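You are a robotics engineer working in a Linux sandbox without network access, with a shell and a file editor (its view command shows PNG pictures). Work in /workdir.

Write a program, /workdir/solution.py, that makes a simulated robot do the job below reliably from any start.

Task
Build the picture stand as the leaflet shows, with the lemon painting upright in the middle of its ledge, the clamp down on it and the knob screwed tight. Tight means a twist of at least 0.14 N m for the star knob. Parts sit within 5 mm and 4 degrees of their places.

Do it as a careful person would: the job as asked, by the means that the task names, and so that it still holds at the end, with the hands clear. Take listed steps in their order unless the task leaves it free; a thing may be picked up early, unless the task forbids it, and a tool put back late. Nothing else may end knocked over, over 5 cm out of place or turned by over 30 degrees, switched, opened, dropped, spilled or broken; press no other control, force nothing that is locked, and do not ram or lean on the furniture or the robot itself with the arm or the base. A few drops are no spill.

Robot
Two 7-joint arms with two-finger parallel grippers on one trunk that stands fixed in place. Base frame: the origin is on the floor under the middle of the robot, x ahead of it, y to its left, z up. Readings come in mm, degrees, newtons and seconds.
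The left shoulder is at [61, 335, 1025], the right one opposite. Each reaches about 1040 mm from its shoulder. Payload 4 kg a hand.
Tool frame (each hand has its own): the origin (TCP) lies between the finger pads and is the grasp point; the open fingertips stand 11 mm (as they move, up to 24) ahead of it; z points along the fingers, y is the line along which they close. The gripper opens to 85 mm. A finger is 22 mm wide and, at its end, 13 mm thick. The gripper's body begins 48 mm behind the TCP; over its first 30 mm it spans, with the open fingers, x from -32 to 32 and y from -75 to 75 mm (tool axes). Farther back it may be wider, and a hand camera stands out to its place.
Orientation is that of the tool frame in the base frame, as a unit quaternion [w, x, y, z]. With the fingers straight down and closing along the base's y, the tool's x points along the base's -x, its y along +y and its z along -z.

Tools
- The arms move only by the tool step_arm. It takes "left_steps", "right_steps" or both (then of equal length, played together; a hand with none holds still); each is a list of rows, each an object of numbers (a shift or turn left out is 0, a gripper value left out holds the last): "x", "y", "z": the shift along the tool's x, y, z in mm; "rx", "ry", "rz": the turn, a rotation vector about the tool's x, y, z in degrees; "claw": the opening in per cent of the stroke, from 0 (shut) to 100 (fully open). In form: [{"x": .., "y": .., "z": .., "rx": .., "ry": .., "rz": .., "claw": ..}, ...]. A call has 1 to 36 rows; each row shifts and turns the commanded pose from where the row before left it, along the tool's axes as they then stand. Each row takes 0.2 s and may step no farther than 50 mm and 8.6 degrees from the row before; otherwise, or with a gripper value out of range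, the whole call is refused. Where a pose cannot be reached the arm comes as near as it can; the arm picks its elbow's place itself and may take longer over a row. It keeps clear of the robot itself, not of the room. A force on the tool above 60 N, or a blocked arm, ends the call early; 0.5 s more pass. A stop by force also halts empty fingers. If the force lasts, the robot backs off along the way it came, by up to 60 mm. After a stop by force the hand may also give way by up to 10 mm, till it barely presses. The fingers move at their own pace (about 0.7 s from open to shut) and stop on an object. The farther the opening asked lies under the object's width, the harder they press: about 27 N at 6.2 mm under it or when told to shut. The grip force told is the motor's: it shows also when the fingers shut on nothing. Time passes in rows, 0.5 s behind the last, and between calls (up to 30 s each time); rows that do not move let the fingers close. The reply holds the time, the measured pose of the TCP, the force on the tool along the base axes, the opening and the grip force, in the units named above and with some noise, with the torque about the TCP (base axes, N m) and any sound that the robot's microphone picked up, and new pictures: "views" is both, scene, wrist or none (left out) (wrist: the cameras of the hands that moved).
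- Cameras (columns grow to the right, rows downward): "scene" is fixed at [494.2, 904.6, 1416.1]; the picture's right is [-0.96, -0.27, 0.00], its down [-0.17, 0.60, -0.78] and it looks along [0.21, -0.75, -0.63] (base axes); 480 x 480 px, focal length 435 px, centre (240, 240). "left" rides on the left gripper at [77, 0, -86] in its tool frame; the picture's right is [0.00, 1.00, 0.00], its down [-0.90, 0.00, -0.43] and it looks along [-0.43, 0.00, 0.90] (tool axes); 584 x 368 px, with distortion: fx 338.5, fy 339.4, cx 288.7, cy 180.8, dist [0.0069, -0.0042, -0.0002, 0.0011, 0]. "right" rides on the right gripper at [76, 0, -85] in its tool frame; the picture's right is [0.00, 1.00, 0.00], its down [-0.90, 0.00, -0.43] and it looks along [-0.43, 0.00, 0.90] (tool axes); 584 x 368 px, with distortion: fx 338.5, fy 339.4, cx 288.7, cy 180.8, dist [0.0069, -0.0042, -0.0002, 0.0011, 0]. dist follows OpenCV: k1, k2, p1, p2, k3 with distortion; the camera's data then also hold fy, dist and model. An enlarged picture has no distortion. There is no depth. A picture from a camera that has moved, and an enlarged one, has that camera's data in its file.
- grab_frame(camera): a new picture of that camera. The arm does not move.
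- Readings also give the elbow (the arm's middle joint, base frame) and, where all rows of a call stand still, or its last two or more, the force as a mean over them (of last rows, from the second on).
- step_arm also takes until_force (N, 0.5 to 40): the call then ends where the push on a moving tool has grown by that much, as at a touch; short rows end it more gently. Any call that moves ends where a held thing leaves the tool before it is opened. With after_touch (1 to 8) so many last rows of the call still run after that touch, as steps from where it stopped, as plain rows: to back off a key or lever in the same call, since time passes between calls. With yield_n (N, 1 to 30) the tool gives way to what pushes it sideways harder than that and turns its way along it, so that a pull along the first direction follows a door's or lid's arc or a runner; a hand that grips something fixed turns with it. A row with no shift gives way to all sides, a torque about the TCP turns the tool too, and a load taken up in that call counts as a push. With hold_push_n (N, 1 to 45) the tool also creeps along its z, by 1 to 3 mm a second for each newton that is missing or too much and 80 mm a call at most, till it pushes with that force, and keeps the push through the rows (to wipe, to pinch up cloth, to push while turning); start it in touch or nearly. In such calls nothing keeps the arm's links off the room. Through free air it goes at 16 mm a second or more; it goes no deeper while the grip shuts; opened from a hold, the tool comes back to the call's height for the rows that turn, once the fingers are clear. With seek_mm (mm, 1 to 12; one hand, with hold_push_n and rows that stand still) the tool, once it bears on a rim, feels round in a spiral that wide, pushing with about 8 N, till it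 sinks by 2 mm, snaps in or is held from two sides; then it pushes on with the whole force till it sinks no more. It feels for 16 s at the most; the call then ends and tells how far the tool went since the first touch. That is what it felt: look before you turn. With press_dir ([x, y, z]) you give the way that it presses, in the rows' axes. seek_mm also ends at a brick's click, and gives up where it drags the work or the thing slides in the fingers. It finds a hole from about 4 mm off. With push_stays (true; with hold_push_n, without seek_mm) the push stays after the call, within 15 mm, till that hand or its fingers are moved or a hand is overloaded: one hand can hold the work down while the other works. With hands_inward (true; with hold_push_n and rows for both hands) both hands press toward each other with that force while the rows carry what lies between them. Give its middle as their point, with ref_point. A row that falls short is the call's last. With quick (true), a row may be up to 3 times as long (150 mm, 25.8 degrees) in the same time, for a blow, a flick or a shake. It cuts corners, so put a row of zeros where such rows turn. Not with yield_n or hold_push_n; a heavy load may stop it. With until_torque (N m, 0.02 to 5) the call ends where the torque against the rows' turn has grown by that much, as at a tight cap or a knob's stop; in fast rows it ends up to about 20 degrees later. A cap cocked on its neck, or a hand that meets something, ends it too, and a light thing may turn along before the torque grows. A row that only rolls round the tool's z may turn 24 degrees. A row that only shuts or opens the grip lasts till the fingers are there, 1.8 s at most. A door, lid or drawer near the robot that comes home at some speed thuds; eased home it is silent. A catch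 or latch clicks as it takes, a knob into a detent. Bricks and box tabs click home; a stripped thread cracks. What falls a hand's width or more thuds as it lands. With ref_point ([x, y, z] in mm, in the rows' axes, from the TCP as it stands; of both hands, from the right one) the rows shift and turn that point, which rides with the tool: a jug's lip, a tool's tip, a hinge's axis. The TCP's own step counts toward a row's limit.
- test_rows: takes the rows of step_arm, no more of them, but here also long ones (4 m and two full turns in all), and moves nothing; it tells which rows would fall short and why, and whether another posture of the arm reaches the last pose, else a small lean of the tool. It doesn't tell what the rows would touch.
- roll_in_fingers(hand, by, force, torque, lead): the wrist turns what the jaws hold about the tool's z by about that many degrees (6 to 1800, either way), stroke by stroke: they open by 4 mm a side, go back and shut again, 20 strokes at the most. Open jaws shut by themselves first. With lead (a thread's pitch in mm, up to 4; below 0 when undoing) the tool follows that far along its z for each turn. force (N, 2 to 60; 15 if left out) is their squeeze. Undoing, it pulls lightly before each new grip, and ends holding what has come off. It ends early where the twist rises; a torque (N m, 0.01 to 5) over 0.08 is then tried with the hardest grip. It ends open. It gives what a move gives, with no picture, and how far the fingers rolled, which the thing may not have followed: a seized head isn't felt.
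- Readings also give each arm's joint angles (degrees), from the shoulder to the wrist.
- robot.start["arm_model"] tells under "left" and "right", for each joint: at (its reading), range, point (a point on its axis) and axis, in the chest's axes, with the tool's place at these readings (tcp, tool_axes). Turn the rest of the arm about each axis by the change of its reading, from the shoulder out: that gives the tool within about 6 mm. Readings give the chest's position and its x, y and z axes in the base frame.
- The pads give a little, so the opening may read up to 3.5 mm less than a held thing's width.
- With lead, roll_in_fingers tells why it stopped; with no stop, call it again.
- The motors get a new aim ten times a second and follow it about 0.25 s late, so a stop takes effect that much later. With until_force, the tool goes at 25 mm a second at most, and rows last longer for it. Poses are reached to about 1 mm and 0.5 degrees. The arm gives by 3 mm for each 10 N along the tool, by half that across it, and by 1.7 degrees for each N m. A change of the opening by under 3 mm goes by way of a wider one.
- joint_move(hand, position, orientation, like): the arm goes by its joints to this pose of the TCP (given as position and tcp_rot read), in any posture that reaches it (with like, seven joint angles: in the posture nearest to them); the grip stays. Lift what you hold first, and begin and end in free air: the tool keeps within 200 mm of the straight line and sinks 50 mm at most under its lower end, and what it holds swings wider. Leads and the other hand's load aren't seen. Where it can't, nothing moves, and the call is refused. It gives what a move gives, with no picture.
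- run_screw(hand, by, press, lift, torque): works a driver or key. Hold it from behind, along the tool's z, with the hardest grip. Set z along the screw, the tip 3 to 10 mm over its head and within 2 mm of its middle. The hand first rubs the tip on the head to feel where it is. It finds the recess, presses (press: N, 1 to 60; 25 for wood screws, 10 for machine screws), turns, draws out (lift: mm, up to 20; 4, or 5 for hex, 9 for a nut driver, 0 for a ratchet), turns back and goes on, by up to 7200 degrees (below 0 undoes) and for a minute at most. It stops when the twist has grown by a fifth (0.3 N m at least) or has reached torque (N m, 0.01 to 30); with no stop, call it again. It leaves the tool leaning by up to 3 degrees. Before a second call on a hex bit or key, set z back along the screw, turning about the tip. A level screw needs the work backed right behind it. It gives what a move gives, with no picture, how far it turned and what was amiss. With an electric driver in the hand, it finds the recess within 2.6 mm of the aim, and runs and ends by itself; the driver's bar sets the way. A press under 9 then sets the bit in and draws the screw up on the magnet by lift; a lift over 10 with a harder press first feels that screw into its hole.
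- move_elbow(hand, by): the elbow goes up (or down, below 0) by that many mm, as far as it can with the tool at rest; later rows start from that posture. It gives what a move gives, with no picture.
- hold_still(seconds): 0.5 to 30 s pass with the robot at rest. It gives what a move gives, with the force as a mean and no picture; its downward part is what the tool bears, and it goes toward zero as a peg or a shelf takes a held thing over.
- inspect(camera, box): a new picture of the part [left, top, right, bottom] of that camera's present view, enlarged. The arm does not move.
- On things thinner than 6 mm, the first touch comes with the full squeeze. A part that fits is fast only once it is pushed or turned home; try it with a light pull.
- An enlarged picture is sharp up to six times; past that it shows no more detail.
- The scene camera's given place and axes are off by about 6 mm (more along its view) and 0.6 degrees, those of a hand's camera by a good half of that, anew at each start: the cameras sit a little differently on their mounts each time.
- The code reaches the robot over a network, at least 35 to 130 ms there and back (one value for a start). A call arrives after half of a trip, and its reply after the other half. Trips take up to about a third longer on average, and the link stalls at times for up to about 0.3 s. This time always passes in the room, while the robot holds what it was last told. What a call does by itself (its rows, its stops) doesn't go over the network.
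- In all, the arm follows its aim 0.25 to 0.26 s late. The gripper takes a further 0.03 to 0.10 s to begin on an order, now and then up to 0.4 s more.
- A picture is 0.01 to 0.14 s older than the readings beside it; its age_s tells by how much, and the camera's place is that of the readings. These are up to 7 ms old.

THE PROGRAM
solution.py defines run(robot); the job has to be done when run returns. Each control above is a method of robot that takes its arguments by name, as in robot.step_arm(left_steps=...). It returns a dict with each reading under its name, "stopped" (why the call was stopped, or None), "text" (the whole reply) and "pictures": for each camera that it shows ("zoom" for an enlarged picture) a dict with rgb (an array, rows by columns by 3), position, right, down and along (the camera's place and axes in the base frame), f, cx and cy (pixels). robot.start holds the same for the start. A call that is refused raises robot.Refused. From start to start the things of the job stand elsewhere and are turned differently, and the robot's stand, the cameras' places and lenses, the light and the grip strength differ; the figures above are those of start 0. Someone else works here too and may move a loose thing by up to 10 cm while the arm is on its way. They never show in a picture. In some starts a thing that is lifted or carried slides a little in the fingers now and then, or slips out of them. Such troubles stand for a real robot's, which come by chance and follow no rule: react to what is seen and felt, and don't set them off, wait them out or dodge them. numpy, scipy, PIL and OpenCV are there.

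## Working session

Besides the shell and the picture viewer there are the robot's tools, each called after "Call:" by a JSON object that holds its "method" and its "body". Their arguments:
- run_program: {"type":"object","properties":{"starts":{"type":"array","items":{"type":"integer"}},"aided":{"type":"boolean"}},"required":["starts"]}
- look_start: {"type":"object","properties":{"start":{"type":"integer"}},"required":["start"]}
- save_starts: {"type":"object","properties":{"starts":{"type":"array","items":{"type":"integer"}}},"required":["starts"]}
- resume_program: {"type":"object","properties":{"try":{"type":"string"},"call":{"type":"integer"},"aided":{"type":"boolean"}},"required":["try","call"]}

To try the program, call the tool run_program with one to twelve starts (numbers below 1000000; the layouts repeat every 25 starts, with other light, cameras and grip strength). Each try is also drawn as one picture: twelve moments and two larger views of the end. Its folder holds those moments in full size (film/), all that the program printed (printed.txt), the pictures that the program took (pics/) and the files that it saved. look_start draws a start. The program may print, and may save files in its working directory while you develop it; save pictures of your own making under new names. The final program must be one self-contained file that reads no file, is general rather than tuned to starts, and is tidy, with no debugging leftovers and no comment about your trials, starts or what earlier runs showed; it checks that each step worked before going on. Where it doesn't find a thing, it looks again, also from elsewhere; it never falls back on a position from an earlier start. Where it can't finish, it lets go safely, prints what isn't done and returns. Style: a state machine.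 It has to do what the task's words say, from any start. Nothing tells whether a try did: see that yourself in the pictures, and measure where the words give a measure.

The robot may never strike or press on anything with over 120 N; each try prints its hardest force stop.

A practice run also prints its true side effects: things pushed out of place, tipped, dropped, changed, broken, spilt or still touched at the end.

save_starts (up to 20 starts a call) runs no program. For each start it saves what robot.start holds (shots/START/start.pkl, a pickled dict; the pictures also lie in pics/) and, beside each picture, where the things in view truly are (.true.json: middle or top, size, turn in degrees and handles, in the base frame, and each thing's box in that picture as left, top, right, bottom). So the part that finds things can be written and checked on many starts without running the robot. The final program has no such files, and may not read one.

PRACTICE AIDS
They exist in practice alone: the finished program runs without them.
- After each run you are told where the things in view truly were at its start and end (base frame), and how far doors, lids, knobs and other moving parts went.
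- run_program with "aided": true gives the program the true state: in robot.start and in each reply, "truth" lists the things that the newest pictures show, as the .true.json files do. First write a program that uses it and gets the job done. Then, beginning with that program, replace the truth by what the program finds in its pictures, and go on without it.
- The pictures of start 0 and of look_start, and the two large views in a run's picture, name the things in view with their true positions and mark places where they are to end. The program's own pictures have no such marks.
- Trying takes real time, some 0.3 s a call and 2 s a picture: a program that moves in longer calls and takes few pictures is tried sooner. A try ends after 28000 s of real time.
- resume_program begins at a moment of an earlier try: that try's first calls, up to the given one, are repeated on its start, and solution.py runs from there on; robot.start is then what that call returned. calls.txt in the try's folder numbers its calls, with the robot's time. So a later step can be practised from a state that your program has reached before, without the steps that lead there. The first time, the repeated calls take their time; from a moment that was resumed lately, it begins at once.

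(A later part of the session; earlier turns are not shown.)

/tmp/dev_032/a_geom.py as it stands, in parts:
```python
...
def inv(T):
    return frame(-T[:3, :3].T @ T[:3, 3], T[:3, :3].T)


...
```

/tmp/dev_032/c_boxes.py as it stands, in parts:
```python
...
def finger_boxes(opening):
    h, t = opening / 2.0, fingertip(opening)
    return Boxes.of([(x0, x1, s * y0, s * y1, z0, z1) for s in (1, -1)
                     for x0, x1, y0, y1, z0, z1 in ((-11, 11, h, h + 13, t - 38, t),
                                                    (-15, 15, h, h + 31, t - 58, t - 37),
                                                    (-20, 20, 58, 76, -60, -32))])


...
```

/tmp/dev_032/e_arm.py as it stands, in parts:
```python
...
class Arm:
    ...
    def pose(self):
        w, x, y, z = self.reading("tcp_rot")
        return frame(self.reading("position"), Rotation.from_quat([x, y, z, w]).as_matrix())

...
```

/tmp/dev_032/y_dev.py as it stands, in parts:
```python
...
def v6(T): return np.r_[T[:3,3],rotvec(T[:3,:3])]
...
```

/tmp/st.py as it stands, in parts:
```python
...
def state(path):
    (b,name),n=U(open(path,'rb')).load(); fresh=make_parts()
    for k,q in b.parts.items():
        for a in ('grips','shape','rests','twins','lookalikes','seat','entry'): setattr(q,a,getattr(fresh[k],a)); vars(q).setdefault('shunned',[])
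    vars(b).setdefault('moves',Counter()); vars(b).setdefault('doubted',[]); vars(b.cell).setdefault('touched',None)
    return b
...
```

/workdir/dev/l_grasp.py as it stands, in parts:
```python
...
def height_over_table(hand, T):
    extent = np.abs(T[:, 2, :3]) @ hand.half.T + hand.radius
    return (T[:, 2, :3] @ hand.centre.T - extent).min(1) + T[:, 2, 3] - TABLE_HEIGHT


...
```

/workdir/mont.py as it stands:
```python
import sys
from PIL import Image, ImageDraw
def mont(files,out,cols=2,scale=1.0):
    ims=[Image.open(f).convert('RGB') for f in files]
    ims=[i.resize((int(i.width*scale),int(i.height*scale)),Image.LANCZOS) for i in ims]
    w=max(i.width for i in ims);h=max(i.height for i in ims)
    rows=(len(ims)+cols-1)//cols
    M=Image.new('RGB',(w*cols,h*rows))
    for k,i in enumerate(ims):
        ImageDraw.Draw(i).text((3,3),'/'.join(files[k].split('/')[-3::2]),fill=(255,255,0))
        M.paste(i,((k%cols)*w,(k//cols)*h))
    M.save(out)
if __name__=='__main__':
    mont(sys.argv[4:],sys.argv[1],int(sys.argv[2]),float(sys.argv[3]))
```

Call:
{"method": "run_program", "body": {"starts": [0,3,9,21]}}

```text
start 0: the program ran to its end; ended at 544 s after 254 calls; force stops 0; side effects: none; picture: runs/033_start0/film.png
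truly, at the start (base frame, mm): stand base middle [713.0, 56.0, 766.0], turned -11.0 degrees; long mast middle [672.0, 232.0, 747.0], turned -92.0 degrees; side post middle [661.0, 292.0, 748.0], turned -95.0 degrees; side post middle [606.0, 347.0, 748.0], turned -92.0 degrees; canvas ledge middle [595.0, -270.0, 758.0], turned -88.0 degrees; top rail middle [642.0, 502.0, 749.0], turned -27.0 degrees; lemon painting middle [870.0, -208.0, 826.0], turned -115.0 degrees; canvas clamp middle [712.0, -145.0, 769.0], turned 10.0 degrees; star knob middle [601.0, -101.0, 761.0], turned 94.0 degrees; knob block middle [695.0, -295.0, 749.0], turned -90.0 degrees
truly, at the end (base frame, mm): stand base middle [713.0, 56.0, 766.0], turned -11.0 degrees; long mast middle [672.0, 232.0, 747.0], turned -92.0 degrees; side post middle [661.0, 292.0, 748.0], turned -95.0 degrees; side post middle [606.0, 347.0, 748.0], turned -92.0 degrees; canvas ledge middle [595.0, -270.0, 758.0], turned -88.0 degrees; top rail middle [642.0, 502.0, 749.0], turned -27.0 degrees; lemon painting middle [596.0, -93.0, 774.0], turned -113.0 degrees; canvas clamp middle [712.0, -145.0, 769.0], turned 10.0 degrees; star knob middle [696.0, -295.0, 767.0], turned -61.0 degrees; knob block middle [695.0, -295.0, 749.0], turned -90.0 degrees; painting rest middle [868.0, -207.0, 751.0], turned -128.0 degrees
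746.5     0.     -0.   -150.46]
[177] t=397 cpu=87 take knob right cost 13 w 27 grasp [-0.  0. 54.] [ 0.  0. -1.] [ 695. -295.]
    [180] confirm knob 206 0.46 0.46 [ 0.2  1.1 -0.  -0.   0.   0.3]
    [182] confirm knob 211 0.46 0.44 [ 0.1  0.2 -0.   0.   0.   0.3]
    [184] confirm knob 218 0.48 0.42 [-0.2  0.  -0.   0.  -0.  -0.9]
[188] t=417 cpu=88 carry
[190] t=422 cpu=88 set_down
    [195] base 0.60 [-0.2 -0.7 0.2]; HELD knob 441 0.49 0.42 d[-0.7 -0. -1. -0. -1. -0. ] at[ -1. -174.5 -32.4 -26.9 -98.2 -120.7]
    [199] base 0.68 [-0.1 0.2 0.1]; HELD knob 453 0.50 0.41 d[-0.4 0.  0.2 -0.1 0.8 -0. ] at[  0.6 -223.1 -42.3 -24.6 -97.5 -120.3]
    in block 0.4 [ 0.  -0.3  0.4]
[204] t=454 cpu=103 search
knob again [ 694.81 -295.33  746.5     0.     -0.   -150.45]
[204] t=454 cpu=113 draw_near painting right cost 16 w 17 grasp [ 12.   0. 164.] [-0.7  0.  -0.7] [ 870. -208.]
    [209] confirm painting 543 0.85 0.74 [ 0.8 -0.   0.  -0.1 -0.  -0. ]
    [211] confirm painting 499 0.86 0.76 [-0.2  0.  -0.  -0.1 -0.  -0. ]
    [213] confirm painting 432 0.87 0.73 [-0.  -0.1  0.  -0.  -0.  -0. ]
    [228] confirm painting 396 0.9 0.9 [-0.1 -1.1 -0.   0.3 -0.   0.4]
    [231] confirm painting 415 0.88 0.46 [-0.3  0.   0.   0.  -0.  -0. ]
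    [233] confirm painting 396 0.9 0.9 [ 0.1  0.  -0.   0.   0.   0. ]
    [235] confirm painting 321 0.88 0.88 [ 0.   0.2 -0.   0.   0.   0. ]
DROP [ 671.38 -113.    837.07  -11.81   10.35 -102.16]
[243] t=525 cpu=115 recover
[244] t=527 cpu=115 search
    [254] confirm base 4937 0.75 0.61 [ 0.4 -0.  -0.   0.   0.   0. ]
    [254] confirm mast 756 0.65 0.61 [ 1.1 -0.   0.6 -0.  -0.1  0. ]
    [254] confirm right post 474 0.62 0.5 [ 0.3 -0.   0.8 -0.   0.3  0. ]
    [254] confirm left post 313 0.6 0.44 [ 2.7  0.   0.5  0.  -0.4  0. ]
    [254] confirm ledge 2877 0.73 0.7 [-0.3  0.3  0.  -0.  -0.  -0.1]
    [254] confirm rail 105 0.58 0.53 [-0.9  1.1 -0.  -0.  -0.  -0.2]
    [254] confirm clamp 931 0.52 0.47 [ 0.2 -0.   0.2 -0.   0.1 -0. ]
    [254] confirm knob 255 0.51 0.47 [-0.6  0.4  0.   0.  -0.  -3.1]
    [254] confirm block 517 0.51 0.46 [ 0.4  0.7 -0.  -0.   0.  -0.3]
    painting [0.21, 0.13]
    tumbled painting [0.68, 0.68, 0.68, 0.68, 0.68, 0.68, 0.68, 0.68, 0.68, 0.68, 0.68, 0.68]
    [254] found painting [597. -93. 775.] up [0.02 0.95 0.31]
[254] t=544 cpu=147 choose_move
painting [[  -0.39    0.29   -0.87  666.61]
 [  -0.92   -0.11    0.38 -123.33]
 [   0.02    0.95    0.31  750.03]
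 [   0.      0.      0.      1.  ]]

start 3: the program crashed; ended at 598 s after 271 calls; force stops 0; side effects: none; picture: runs/033_start3/film.png
truly, at the start (base frame, mm): stand base middle [693.0, -74.0, 766.0], turned -167.0 degrees; long mast middle [702.0, 117.0, 747.0], turned -82.0 degrees; side post middle [660.0, 188.0, 748.0], turned -96.0 degrees; side post middle [662.0, 245.0, 748.0], turned -97.0 degrees; canvas ledge middle [607.0, -433.0, 758.0], turned 99.0 degrees; top rail middle [808.0, 357.0, 749.0], turned 154.0 degrees; lemon painting middle [952.0, -272.0, 826.0], turned -85.0 degrees; canvas clamp middle [724.0, -273.0, 769.0], turned -95.0 degrees; star knob middle [575.0, -243.0, 761.0], turned -48.0 degrees
truly, at the end (base frame, mm): stand base middle [693.0, -74.0, 766.0], turned -167.0 degrees; long mast middle [702.0, 117.0, 747.0], turned -82.0 degrees; side post middle [660.0, 188.0, 748.0], turned -96.0 degrees; side post middle [662.0, 245.0, 748.0], turned -97.0 degrees; canvas ledge middle [607.0, -433.0, 758.0], turned 99.0 degrees; top rail middle [808.0, 357.0, 749.0], turned 154.0 degrees; lemon painting middle [952.0, -272.0, 826.0], turned -85.0 degrees; canvas clamp middle [724.0, -273.0, 769.0], turned -95.0 degrees; star knob middle [746.0, -398.0, 767.0], turned 120.0 degrees
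. -0.  0. -0.]
    [180] confirm painting 1459 0.79 0.67 [ 0.2 -0.5  0.  -0.1  0.   0.1]
    [180] confirm clamp 1935 0.57 0.48 [ 0.2  0.  -0.3  0.  -0.1 -0. ]
    [180] confirm block 937 0.57 0.47 [-0.4 -0.4  0.  -0.  -0.  -0. ]
    knob [0.33, 0.32, 0.29, 0.3, 0.25, 0.28, 0.28, 0.25]
    [213] confirm base 12077 0.75 0.74 [-0.  -0.1 -0.   0.  -0.  -0. ]
    [213] confirm mast 3173 0.85 0.71 [ 0.  -0.   0.5 -0.  -0.   0. ]
    [213] confirm right post 2103 0.82 0.56 [ 0.  -0.  -0.3 -0.  -0.  -0. ]
    [213] confirm left post 2009 0.84 0.6 [ 0.1  0.  -0.1 -0.  -0.  -0. ]
    [213] confirm ledge 2447 0.87 0.86 [ 0.  -0.2  0.  -0.   0.   0. ]
    [213] confirm rail 3163 0.81 0.73 [ 0.  -0.2 -0.  -0.   0.  -0. ]
    [213] confirm painting 888 0.77 0.68 [ 0.1  0.1 -0.  -0.1  0.   0.1]
    [213] confirm clamp 2042 0.57 0.49 [-0.1  0.   0.3  0.   0.  -0. ]
    [213] confirm block 1197 0.57 0.52 [ 0.   0.3  0.  -0.  -0.  -0.1]
    knob [0.35, 0.27, 0.25, 0.26, 0.19, 0.26]
    [246] confirm base 10787 0.8 0.74 [-0.1  0.1 -0.   0.  -0.   0. ]
    [246] confirm mast 1965 0.83 0.69 [-0.  -0.   0.2 -0.   0.  -0. ]
    [246] confirm right post 1867 0.82 0.53 [-0.1 -0.  -0.2 -0.   0.  -0. ]
    [246] confirm left post 1624 0.85 0.57 [-0.  -0.  -0.3 -0.  -0.  -0. ]
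    [246] confirm ledge 1903 0.87 0.87 [-0.2 -0.  -0.  -0.   0.  -0. ]
    [246] confirm rail 3074 0.86 0.77 [ 0.1  0.1 -0.  -0.   0.  -0. ]
    [246] confirm painting 1854 0.83 0.77 [-0.1  0.  -0.   0.1 -0.  -0.1]
    [246] confirm clamp 1681 0.64 0.58 [ 0.1  0.  -0.   0.  -0.  -0. ]
    [246] confirm block 777 0.53 0.45 [ 0.5  0.7  0.  -0.  -0.   0. ]
    knob [0.29, 0.27, 0.29, 0.31, 0.25, 0.25, 0.26]
Cannot find the knob
[246] t=587 cpu=106 give_up
Not done: fitting the mast, fitting the right post, fitting the left post, fitting the ledge, fitting the rail, fitting the painting, fitting the clamp, fitting the knob, tightening the knob
knob again None
Traceback (most recent call last):
  File "solution.py", line 3456, in run
    g=dict(globals(),b=b,name=name); exec(open('/workdir/dev/SCENE.py').read(),g); return
                                     ~~~~^^^^^^^^^^^^^^^^^^^^^^^^^^^^^^^^^^^^^^^^
  File "<string>", line 32, in <module>
AttributeError: 'NoneType' object has no attribute 'purpose'

start 9: the program ran to its end; ended at 490 s after 202 calls; force stops 0; side effects: none; picture: runs/033_start9/film.png
truly, at the start (base frame, mm): stand base middle [732.0, 110.0, 766.0], turned 9.0 degrees; long mast middle [731.0, 273.0, 747.0], turned -89.0 degrees; side post middle [674.0, 339.0, 748.0], turned -104.0 degrees; side post middle [662.0, 412.0, 748.0], turned -92.0 degrees; canvas ledge middle [598.0, -170.0, 758.0], turned 93.0 degrees; top rail middle [720.0, 538.0, 749.0], turned -48.0 degrees; lemon painting middle [883.0, -190.0, 826.0], turned -59.0 degrees; canvas clamp middle [779.0, -335.0, 769.0], turned 171.0 degrees; star knob middle [722.0, -127.0, 761.0], turned -115.0 degrees; knob block middle [745.0, -245.0, 749.0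], turned -90.0 degrees
truly, at the end (base frame, mm): stand base middle [732.0, 110.0, 766.0], turned 9.0 degrees; long mast middle [731.0, 273.0, 747.0], turned -89.0 degrees; side post middle [674.0, 339.0, 748.0], turned -104.0 degrees; side post middle [662.0, 412.0, 748.0], turned -92.0 degrees; canvas ledge middle [598.0, -170.0, 758.0], turned 93.0 degrees; top rail middle [720.0, 538.0, 749.0], turned -48.0 degrees; lemon painting middle [795.0, -55.0, 760.0], turned -70.0 degrees; canvas clamp middle [779.0, -335.0, 769.0], turned 171.0 degrees; star knob middle [744.0, -245.0, 767.0], turned -120.0 degrees; knob block middle [744.0, -244.0, 749.0], turned -90.0 degrees; painting rest middle [883.0, -191.0, 751.0], turned -59.0 degrees
. -18.  40.] [ 0.   1.  -0.3] [ 745. -245.]
    [119] confirm knob 218 0.66 0.64 [ 0.3  0.   0.1  0.   0.3 -0. ]
    [121] confirm knob 206 0.65 0.63 [-0.1  0.  -0.2  0.   0.1 -0. ]
    [123] confirm knob 188 0.69 0.64 [-1.   0.   0.5  0.   1.6 -0. ]
[127] t=340 cpu=73 carry
[133] t=356 cpu=74 set_down
    [138] base 0.72 [-0.1 -0.1 -0.1]; HELD knob 492 0.58 0.54 d[-1. -0.1 0.2 0.  0.  0. ] at[  0.5 -176.5 -33.  -25.9 -97.1 -119.8]
    [142] base 0.76 [ 0.1 -0.2 -0. ]; HELD knob 502 0.56 0.53 d[-0.4 0.  0.3 0.  0.4 0. ] at[  0.8 -222.6 -42.  -25.9 -97.4 -119.5]
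    in block -0.5 [0.3 0.  0.2]
[147] t=376 cpu=75 search
knob [ 745.22 -245.43  746.5     0.     -0.   -149.67]
[147] t=376 cpu=75 take knob right cost 49 w 27 grasp [-0.  0. 54.] [ 0.  0. -1.] [ 745. -245.]
    [152] confirm knob 205 0.57 0.57 [ 0.3 -1.2 -0.  -0.   0.  -0.2]
    [154] confirm knob 203 0.51 0.44 [ 0.1 -0.1 -0.  -0.   0.   1.5]
    [156] confirm knob 218 0.57 0.51 [ 0.1 -0.1 -0.   0.  -0.  -1.4]
[160] t=402 cpu=75 carry
[162] t=410 cpu=76 set_down
    [167] base 0.62 [-1.2 1.1 -0.1]; HELD knob 383 0.56 0.44 d[ 0.  0. -0.3 -0.1 -1.5 0.1] at[  0.3 -175.7 -31.3 -28.  -98.1 -120.1]
    [171] base 0.68 [0.1 0.1 0. ]; HELD knob 395 0.53 0.41 d[-0.3 0. -0.3 -0.1 0.8 0.1] at[ -0.1 -221.8 -42.6 -25.3 -96.8 -120. ]
    in block 0.4 [0.5 0.  1.2]
[176] t=440 cpu=88 search
knob again [ 744.04 -244.25  746.5     0.     -0.   -149.87]
    [180] confirm painting 296 0.91 0.8 [-0.2 -0.2  0.   0.1 -0.  -0.1]
    [182] confirm painting 266 0.85 0.76 [ 0.   0.1 -0.   0.   0.   0.1]
    [184] confirm painting 268 0.82 0.72 [ 0.  0. -0.  0. -0. -0.]
DROP [715.55 -60.32 833.72   3.71  16.34 -71.94]
[191] t=466 cpu=89 recover
[192] t=468 cpu=89 search
    [202] confirm base 3616 0.82 0.79 [ 0.   0.4 -0.   0.   0.   0. ]
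    [202] confirm mast 145 0.74 0.65 [ 5.2  0.  -1.3  0.  -1.2  0. ]
    [202] confirm ledge 2156 0.83 0.83 [ 0.1  0.  -0.  -0.   0.  -0. ]
    [202] confirm clamp 722 0.6 0.57 [ 0.1  0.   0.5  0.  -0.4  0. ]
    [202] confirm knob 522 0.51 0.43 [ 0.6  0.2 -0.   0.  -0.  -1.4]
    [202] confirm block 424 0.6 0.52 [ 0.2  0.1 -0.  -0.  -0.  -0.2]
    painting [0.14, 0.13]
    tumbled painting [0.65, 0.65, 0.65, 0.65, 0.65, 0.65, 0.65, 0.65, 0.65, 0.65, 0.65, 0.65]
    [202] found painting [794. -56. 761.] up [ 0.11 -0.99  0.  ]
[202] t=490 cpu=119 choose_move
painting [[  0.34   0.04   0.94 719.27]
 [ -0.93  -0.1    0.34 -83.43]
 [  0.11  -0.99   0.   760.25]
 [  0.     0.     0.     1.  ]]

start 21: the program ran to its end; ended at 600 s after 253 calls; force stops 0; side effects: none; picture: runs/033_start21/film.png
truly, at the start (base frame, mm): stand base middle [665.0, 39.0, 766.0], turned -179.0 degrees; long mast middle [653.0, 184.0, 747.0], turned -91.0 degrees; side post middle [731.0, 288.0, 748.0], turned -96.0 degrees; side post middle [652.0, 387.0, 748.0], turned -95.0 degrees; canvas ledge middle [554.0, -280.0, 758.0], turned -81.0 degrees; top rail middle [702.0, 453.0, 749.0], turned -172.0 degrees; lemon painting middle [850.0, -203.0, 826.0], turned -117.0 degrees; canvas clamp middle [727.0, -117.0, 769.0], turned -120.0 degrees; star knob middle [657.0, -403.0, 761.0], turned 115.0 degrees; knob block middle [695.0, -295.0, 749.0], turned -90.0 degrees
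truly, at the end (base frame, mm): stand base middle [665.0, 39.0, 766.0], turned -179.0 degrees; long mast middle [653.0, 184.0, 747.0], turned -91.0 degrees; side post middle [731.0, 288.0, 748.0], turned -96.0 degrees; side post middle [652.0, 387.0, 748.0], turned -95.0 degrees; canvas ledge middle [554.0, -280.0, 758.0], turned -81.0 degrees; top rail middle [702.0, 453.0, 749.0], turned -172.0 degrees; lemon painting middle [734.0, -100.0, 792.0], turned -111.0 degrees; star knob middle [695.0, -296.0, 767.0], turned -60.0 degrees; leaflet middle [948.0, 389.0, 873.0], turned -93.0 degrees
g []
    tumbled painting [0.94, 0.94, 0.94, 0.94, 0.94, 0.94, 0.94, 0.94, 0.94, 0.94, 0.94, 0.94]
    [154] found painting [ 734. -100.  792.] up [-0.03 -0.99 -0.16]
    clamp []
    [187] confirm base 8176 0.78 0.7 [ 0.   0.1 -0.   0.  -0.   0. ]
    [187] confirm mast 2554 0.87 0.61 [-0.5 -0.   0.1 -0.   0.1  0. ]
    [187] confirm right post 1445 0.8 0.5 [-0.3  0.   0.2  0.   0.   0. ]
    [187] confirm left post 2150 0.8 0.54 [-0.3  0.  -0.1  0.  -0.1  0. ]
    [187] confirm ledge 3383 0.82 0.82 [-0.1 -0.1 -0.  -0.   0.  -0. ]
    [187] confirm rail 2208 0.86 0.77 [ 0.2 -0.1 -0.   0.   0.  -0.2]
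    [187] confirm painting 4789 0.8 0.77 [-0.4  0.1 -0.3  0.   0.1  0. ]
    [187] confirm knob 657 0.56 0.55 [-0.  -0.2 -0.   0.  -0.   0.2]
    [187] confirm block 951 0.65 0.6 [ 0.4  0.7  0.  -0.  -0.   0.2]
    clamp [0.14, 0.13, 0.16, 0.13, 0.13, 0.22, 0.17, 0.12, 0.15, 0.16]
    [220] confirm base 8131 0.76 0.7 [ 0.2 -0.  -0.   0.   0.  -0. ]
    [220] confirm mast 2801 0.84 0.65 [-0.   0.  -0.1  0.   0.  -0. ]
    [220] confirm right post 1759 0.8 0.52 [ 0.1  0.  -0.   0.   0.   0. ]
    [220] confirm left post 2016 0.83 0.56 [-0.   0.   0.3  0.   0.  -0. ]
    [220] confirm ledge 2102 0.87 0.81 [ 0. -0. -0. -0. -0.  0.]
    [220] confirm rail 2630 0.86 0.83 [-0.1 -0.1 -0.   0.  -0.  -0. ]
    [220] confirm painting 3884 0.83 0.77 [ 0.1 -0.   0.2 -0.  -0.  -0. ]
    [220] confirm knob 671 0.61 0.59 [-0.1  0.2 -0.   0.   0.   1.8]
    [220] confirm block 835 0.55 0.48 [ 0.   0.2  0.  -0.  -0.  -0.1]
    clamp [0.19, 0.16, 0.15, 0.13, 0.12, 0.11, 0.2, 0.11, 0.12, 0.1]
    [253] confirm base 8043 0.77 0.73 [-0.2 -0.  -0.   0.  -0.   0. ]
    [253] confirm mast 2322 0.84 0.65 [-0.  -0.   0.3 -0.  -0.   0. ]
    [253] confirm right post 1971 0.82 0.53 [ 0.   0.   0.1 -0.  -0.1  0. ]
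    [253] confirm left post 1935 0.84 0.64 [-0.1  0.  -0.2  0.  -0.   0. ]
    [253] confirm ledge 2786 0.85 0.82 [ 0.1 -0.  -0.  -0.   0.  -0. ]
    [253] confirm rail 2689 0.86 0.8 [ 0.   0.1 -0.   0.   0.   0. ]
    [253] confirm painting 4577 0.82 0.78 [ 0.1  0.  -0.1 -0.  -0.  -0. ]
    [253] confirm knob 646 0.58 0.58 [ 0.1 -0.1 -0.   0.  -0.  -1.8]
    [253] confirm block 1037 0.63 0.59 [ 0.  -0.2  0.  -0.  -0.   0.1]
    clamp [0.13, 0.13, 0.16, 0.12, 0.15, 0.13, 0.12, 0.11, 0.13, 0.11]
Cannot find the clamp
[253] t=600 cpu=127 choose_move
painting [[ -0.35  -0.14   0.93 659.77]
 [ -0.94   0.08  -0.34 -72.02]
 [ -0.03  -0.99  -0.16 804.28]
 [  0.     0.     0.     1.  ]]
```

```bash
cd /workdir; for s in 0 3 9 21; do echo "=== $s"; grep -v "confirm\|^site\|^table" runs/033_start$s/printed.txt | sed -n '11,$p' | grep -v "carry$\|set_down$\|recover$" | cut -c1-190 | head -42; done
```

```text
=== 0
    block [0.64]
[33] t=76 cpu=45 search
SCENE -70.3 True
[33] t=76 cpu=46 take knob right cost 52 w 30 grasp [-0. -5. 53.] [ 0.   0.3 -1. ] [ 716. -470.]
Trouble: the knob did not come down on the table
[60] t=165 cpu=54 search
[60] t=165 cpu=54 choose_way
Trouble: the knob did not come down on the table
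[71] t=188 cpu=59 search
[71] t=188 cpu=59 choose_way
Trouble: the knob did not come down on the table
[82] t=211 cpu=64 search
[82] t=211 cpu=64 choose_way
Trouble: the knob did not come down on the table
[93] t=235 cpu=68 search
[93] t=235 cpu=68 choose_way
Trouble: the knob did not come down on the table
[104] t=258 cpu=72 search
[104] t=258 cpu=72 choose_way
Trouble: the knob did not come down on the table
[115] t=279 cpu=76 search
[115] t=279 cpu=76 choose_way
Trouble: the knob did not come down on the table
[126] t=298 cpu=77 search
[126] t=298 cpu=77 choose_way
[141] t=320 cpu=81 search
knob [ 714.66 -471.76  742.98  -68.88  -16.85   23.92]
SCENE -160 False
knob [ 714.66 -471.76  742.98  -68.88  -16.85   23.92]
[141] t=320 cpu=83 take knob right cost 40 w 30 grasp [-0. -9. 51.] [ 0.   0.5 -0.9] [ 695. -294.]
    [168] base 0.60 [0.1 0. 0.2]; HELD knob 320 0.65 0.63 d[ 0.7 0. -1.6 -0.  0.2 0.1] at[ -0.2 -173.9 -32.  -26.1 -97.9 -120.1]
    [172] base 0.62 [-0.2 -0.4 0.1]; HELD knob 348 0.61 0.60 d[-0.2 0. -0.3 -0.1 0.7 -0. ] at[  0.8 -222.1 -43.5 -25.3 -97.9 -119.9]
    in block 1.7 [-0.6 -0.3  0.2]
[177] t=397 cpu=87 search
knob [ 695.08 -294.85  746.5     0.     -0.   -150.46]
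[177] t=397 cpu=87 take knob right cost 13 w 27 grasp [-0.  0. 54.] [ 0.  0. -1.] [ 695. -295.]
    [195] base 0.60 [-0.2 -0.7 0.2]; HELD knob 441 0.49 0.42 d[-0.7 -0. -1. -0. -1. -0. ] at[ -1. -174.5 -32.4 -26.9 -98.2 -120.7]
    [199] base 0.68 [-0.1 0.2 0.1]; HELD knob 453 0.50 0.41 d[-0.4 0.  0.2 -0.1 0.8 -0. ] at[  0.6 -223.1 -42.3 -24.6 -97.5 -120.3]
    in block 0.4 [ 0.  -0.3  0.4]
[204] t=454 cpu=103 search
knob again [ 694.81 -295.33  746.5     0.     -0.   -150.45]
[204] t=454 cpu=113 draw_near painting right cost 16 w 17 grasp [ 12.   0. 164.] [-0.7  0.  -0.7] [ 870. -208.]
=== 3
    block [0.7]
[33] t=85 cpu=43 search
SCENE -70.3 True
[33] t=85 cpu=44 take knob right cost 48 w 30 grasp [-0. -5. 53.] [ 0.   0.3 -1. ] [621. 402.]
[62] t=168 cpu=52 search
knob [621.06 401.89 742.98 -41.39 -72.16 102.48]
SCENE -160 False
knob [621.06 401.89 742.98 -41.39 -72.16 102.48]
[62] t=168 cpu=53 take knob right cost 44 w 30 grasp [-0. -5. 53.] [ 0.   0.3 -1. ] [ 744. -395.]
   [75 joint_move] REFUSED it found no way there; nothing moved
   [76 joint_move] REFUSED it found no way there; nothing moved
   [77 joint_move] REFUSED it found no way there; nothing moved
   [78 joint_move] REFUSED it found no way there; nothing moved
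   [78 joint_move] REFUSED it found no way there; nothing moved
   [79 joint_move] REFUSED it found no way there; nothing moved
   [80 joint_move] REFUSED it found no way there; nothing moved
   [81 joint_move] REFUSED it found no way there; nothing moved
   [82 joint_move] REFUSED it found no way there; nothing moved
   [83 joint_move] REFUSED it found no way there; nothing moved
   [84 joint_move] REFUSED it found no way there; nothing moved
   [85 joint_move] REFUSED it found no way there; nothing moved
   [86 joint_move] REFUSED it found no way there; nothing moved
   [87 joint_move] REFUSED it found no way there; nothing moved
   [88 joint_move] REFUSED it found no way there; nothing moved
   [89 joint_move] REFUSED it found no way there; nothing moved
   [90 joint_move] REFUSED it found no way there; nothing moved
   [91 joint_move] REFUSED it found no way there; nothing moved
   [92 joint_move] REFUSED it found no way there; nothing moved
   [93 joint_move] REFUSED it found no way there; nothing moved
   [94 joint_move] REFUSED it found no way there; nothing moved
   [94 joint_move] REFUSED it found no way there; nothing moved
    [106] base 0.62 [ 0.4 0.2 -0. ]; HELD knob 498 0.46 0.43 d[ 1.6 0.1 3.9 0.1 2.2 -0. ] at[ -1. -179.7 -35.7 -26.7 -95.2 -122.1]
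    [110] base 0.66 [ 0. -0.4 -0.2]; HELD knob 564 0.48 0.40 d[ 0.3 -0. -0.2 0. -1.8 -0. ] at[  1.2 -222.6 -42.8 -25.6 -98.8 -118.5]
    in block 12.2 [ 0.4 -0.1  0.3]
    [117] base 0.64 [ 0.3 -0.1 0. ]; HELD knob 560 0.47 0.41 d[ 0.1 -0. -0.2 0.  0.2 -0. ] at[ -0.1 -223.6 -44.  -26.4 -97. -120.5]
    in block 11.3 [-0.1  0.8 -0.7]
    [124] base 0.64 [ 0.3 0. -0. ]; HELD knob 566 0.46 0.39 d[ 0.1 -0.  0.2 -0. -0.5 -0. ] at[ -0.2 -223.7 -42.8 -26.1 -97.9 -119.6]
    in block -0.1 [0.2 0.4 1.8]
[129] t=304 cpu=84 search
knob [ 745.37 -395.43  746.5    -0.     -0.   -150.23]
[129] t=304 cpu=84 take knob right cost 45 w 27 grasp [-0. -0. 54.] [ 0.  0. -1.] [ 745. -395.]
Trouble: the knob is no longer where it was
=== 9
    block [0.68]
[32] t=77 cpu=44 search
SCENE -70.3 False
knob [ 722.69 -127.34  740.     -0.     -0.     35.57]
SCENE -160 False
knob [ 722.69 -127.34  740.     -0.     -0.     35.57]
[32] t=77 cpu=47 take knob right cost 20 w 27 grasp [-4.  8. 51.] [ 0.2 -0.4 -0.9] [ 745. -245.]
Trouble: the knob is no longer where it was
[39] t=126 cpu=47 search
    knob [0.26, 0.21]
    knob [0.61, 0.56, 0.55, 0.31, 0.35]
    [82] found knob [782. -73. 761.] up [ 0.  0. -1.]
knob [782.23 -73.09 782.7  171.66  54.17   0.  ]
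[82] t=227 cpu=69 take knob left cost 105 w 14 grasp [ -0. -16.   1.] [0.  0.7 0.7] [587. 495.]
[115] t=316 cpu=72 search
knob [587.3  495.4  753.5  -81.21  46.02 -46.02]
[115] t=316 cpu=72 take knob left cost 66 w 30 grasp [ -0. -18.  40.] [ 0.   1.  -0.3] [ 745. -245.]
    [138] base 0.72 [-0.1 -0.1 -0.1]; HELD knob 492 0.58 0.54 d[-1. -0.1 0.2 0.  0.  0. ] at[  0.5 -176.5 -33.  -25.9 -97.1 -119.8]
    [142] base 0.76 [ 0.1 -0.2 -0. ]; HELD knob 502 0.56 0.53 d[-0.4 0.  0.3 0.  0.4 0. ] at[  0.8 -222.6 -42.  -25.9 -97.4 -119.5]
    in block -0.5 [0.3 0.  0.2]
[147] t=376 cpu=75 search
knob [ 745.22 -245.43  746.5     0.     -0.   -149.67]
[147] t=376 cpu=75 take knob right cost 49 w 27 grasp [-0.  0. 54.] [ 0.  0. -1.] [ 745. -245.]
    [167] base 0.62 [-1.2 1.1 -0.1]; HELD knob 383 0.56 0.44 d[ 0.  0. -0.3 -0.1 -1.5 0.1] at[  0.3 -175.7 -31.3 -28.  -98.1 -120.1]
    [171] base 0.68 [0.1 0.1 0. ]; HELD knob 395 0.53 0.41 d[-0.3 0. -0.3 -0.1 0.8 0.1] at[ -0.1 -221.8 -42.6 -25.3 -96.8 -120. ]
    in block 0.4 [0.5 0.  1.2]
[176] t=440 cpu=88 search
knob again [ 744.04 -244.25  746.5     0.     -0.   -149.87]
DROP [715.55 -60.32 833.72   3.71  16.34 -71.94]
[192] t=468 cpu=89 search
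    painting [0.14, 0.13]
    tumbled painting [0.65, 0.65, 0.65, 0.65, 0.65, 0.65, 0.65, 0.65, 0.65, 0.65, 0.65, 0.65]
    [202] found painting [794. -56. 761.] up [ 0.11 -0.99  0.  ]
[202] t=490 cpu=119 choose_move
painting [[  0.34   0.04   0.94 719.27]
 [ -0.93  -0.1    0.34 -83.43]
 [  0.11  -0.99   0.   760.25]
 [  0.     0.     0.     1.  ]]
=== 21
    block [0.74]
[32] t=76 cpu=43 search
SCENE -70.3 True
[32] t=76 cpu=44 take knob right cost 77 w 30 grasp [-0. -5. 53.] [ 0.   0.3 -1. ] [ 633. -183.]
[62] t=160 cpu=50 search
knob [ 634.52 -183.16  742.98  -63.25  -37.1    52.69]
SCENE -160 False
knob [ 634.52 -183.16  742.98  -63.25  -37.1    52.69]
[62] t=160 cpu=53 take knob right cost 39 w 30 grasp [ -0. -16.  44.] [ 0.   0.9 -0.5] [ 695. -295.]
    [88] base 0.83 [-0.4 -0.2 0.2]; HELD knob 389 0.66 0.65 d[ 0.5 0.1 -0.8 -0.1 -1.8 -0. ] at[  0.6 -174.8 -33.  -25.3 -98.7 -118.7]
    [92] base 0.70 [-0.1 -0.4 0.1]; HELD knob 403 0.62 0.60 d[-0.3 0.  0.2 -0.2 -0.1 -0. ] at[  0.8 -222.6 -41.4 -26.1 -97.7 -120.1]
    in block 1.1 [ 0.3 -0.4  0.5]
[97] t=224 cpu=58 search
knob [ 694.83 -295.19  746.5     0.     -0.   -150.19]
[97] t=224 cpu=58 take knob right cost 13 w 27 grasp [-0.  0. 54.] [ 0.  0. -1.] [ 695. -295.]
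    [116] base 0.60 [ 0.3 -0.7 0.1]; HELD knob 404 0.44 0.37 d[ 0.4 -0.1 0.2 0. -0.2 -0.1] at[ -0.5 -175.2 -33.7 -25.9 -97.5 -120.5]
    [120] base 0.63 [-0.  0.  0.1]; HELD knob 490 0.47 0.38 d[ 0.2 0. -0.2 0. -0.9 -0. ] at[ -1.6 -222.8 -43.6 -27.  -98. -120.7]
    in block 0.2 [0.3 0.4 0.1]
[125] t=280 cpu=69 search
knob again [ 695.16 -295.91  746.5     0.     -0.   -150.2 ]
DROP [650.76 -66.78 834.12 -10.71   9.16 -96.32]
[143] t=310 cpu=70 search
    painting []
    tumbled painting [0.94, 0.94, 0.94, 0.94, 0.94, 0.94, 0.94, 0.94, 0.94, 0.94, 0.94, 0.94]
    [154] found painting [ 734. -100.  792.] up [-0.03 -0.99 -0.16]
    clamp []
    clamp [0.14, 0.13, 0.16, 0.13, 0.13, 0.22, 0.17, 0.12, 0.15, 0.16]
    clamp [0.19, 0.16, 0.15, 0.13, 0.12, 0.11, 0.2, 0.11, 0.12, 0.1]
    clamp [0.13, 0.13, 0.16, 0.12, 0.15, 0.13, 0.12, 0.11, 0.13, 0.11]
Cannot find the clamp
[253] t=600 cpu=127 choose_move
painting [[ -0.35  -0.14   0.93 659.77]
 [ -0.94   0.08  -0.34 -72.02]
 [ -0.03  -0.99  -0.16 804.28]
 [  0.     0.     0.     1.  ]]
```

```bash
cd /workdir; export OPENBLAS_NUM_THREADS=1; grep "confirm knob" runs/033_start3/printed.txt | cut -c1-120; ls runs/033_start3/c*knob*; cat > /tmp/t54.py <<'E'
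exec(open('/tmp/st.py').read())
import glob
for f in sorted(glob.glob('runs/033_start0/s_recover_*.pkl'),key=lambda f:int(f.split('_')[-1][:-4]))[:7]:
    b=state(f); a=b.plan.arm; k=b.plan.part
    if k.hold is not None: print(f[-8:],b.cell.rig.readings['stopped'],v6(a.pose@k.hold).round(1),v6(inv(k.hold)@inv(b.plan.grasp)).round(1),a.force,a.opening, height_over_table(finger_boxes(a.opening),a.pose[None]))
E
python3 /tmp/t54.py | cut -c1-300; python3 mont.py /tmp/m.png 2 0.7 runs/033_start3/c*knob*.jpg runs/033_start3/m124_2.jpg
```

```text
    [36] confirm knob 211 0.55 0.54 [ 0.1 -0.7 -0.   0.  -0.  -1. ]
    [38] confirm knob 222 0.53 0.51 [ 0.1 -0.2 -0.   0.   0.  -0.7]
    [40] confirm knob 241 0.58 0.56 [ 0.1  0.3 -0.   0.   0.   0.4]
    [62] confirm knob 412 0.47 0.47 [ 0.   0.1  0.3  0.  -0.3  0.1]
    [66] confirm knob 211 0.51 0.45 [-0.3 -0.1 -0.2 -0.   0.7 -0.2]
    [68] confirm knob 220 0.52 0.49 [ 0.1 -0.1 -0.2 -0.  -0.2  0.1]
    [70] confirm knob 240 0.48 0.47 [ 0.  -0.1 -0.2 -0.  -0.3  0.1]
    [132] confirm knob 206 0.58 0.53 [ 0.2  1.7 -0.  -0.   0.   0. ]
    [134] confirm knob 217 0.58 0.54 [ 0.5 -0.2 -0.   0.   0.  -0.2]
    [136] confirm knob 237 0.42 0.39 [-0.3  0.2 -0.   0.  -0.   0.3]
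runs/033_start3/c136_knob_0.jpg
r_58.pkl None [ 715.9 -469.9  739.   -68.6  -18.1   26.2] [ 0.  -1.8  2.8  0.7 -0.  -0. ] [ 1.3 -0.1 -0.3] 30.1 [1.83]
r_69.pkl None [ 716.  -470.7  739.5  -68.8  -18.2   26. ] [-0.   0.8 -0.3  0.7  0.   0. ] [ 0.7 -0.3  0.8] 30.1 [1.87]
r_80.pkl None [ 716.  -471.1  738.7  -68.8  -18.2   26.2] [ 0.  -1.1  0.6 -0.6 -0.  -0. ] [ 0.6  0.1 -0.4] 30.1 [1.93]
r_91.pkl None [ 716.3 -470.5  739.2  -68.6  -18.3   26.3] [ 0.   0.7 -0.1 -0.1 -0.  -0. ] [-0.3 -0.2  2.2] 30.1 [1.79]
_102.pkl None [ 716.6 -470.9  738.8  -68.6  -18.3   26.3] [ 0.  -0.5  0.2  0.   0.  -0. ] [0.2 0.1 0.3] 30.1 [1.94]
_113.pkl None [ 716.8 -470.1  739.3  -68.6  -18.3   26.2] [-0.   0.9 -0.7  0.5  0.   0. ] [-0.1 -1.   2.6] 30.1 [1.71]
_124.pkl None [ 716.7 -469.9  739.3  -68.7  -18.3   26.3] [ 0.  -0.4  0.2 -0.4  0.  -0. ] [ 0.1 -0.7  0.8] 30.1 [1.84]
```

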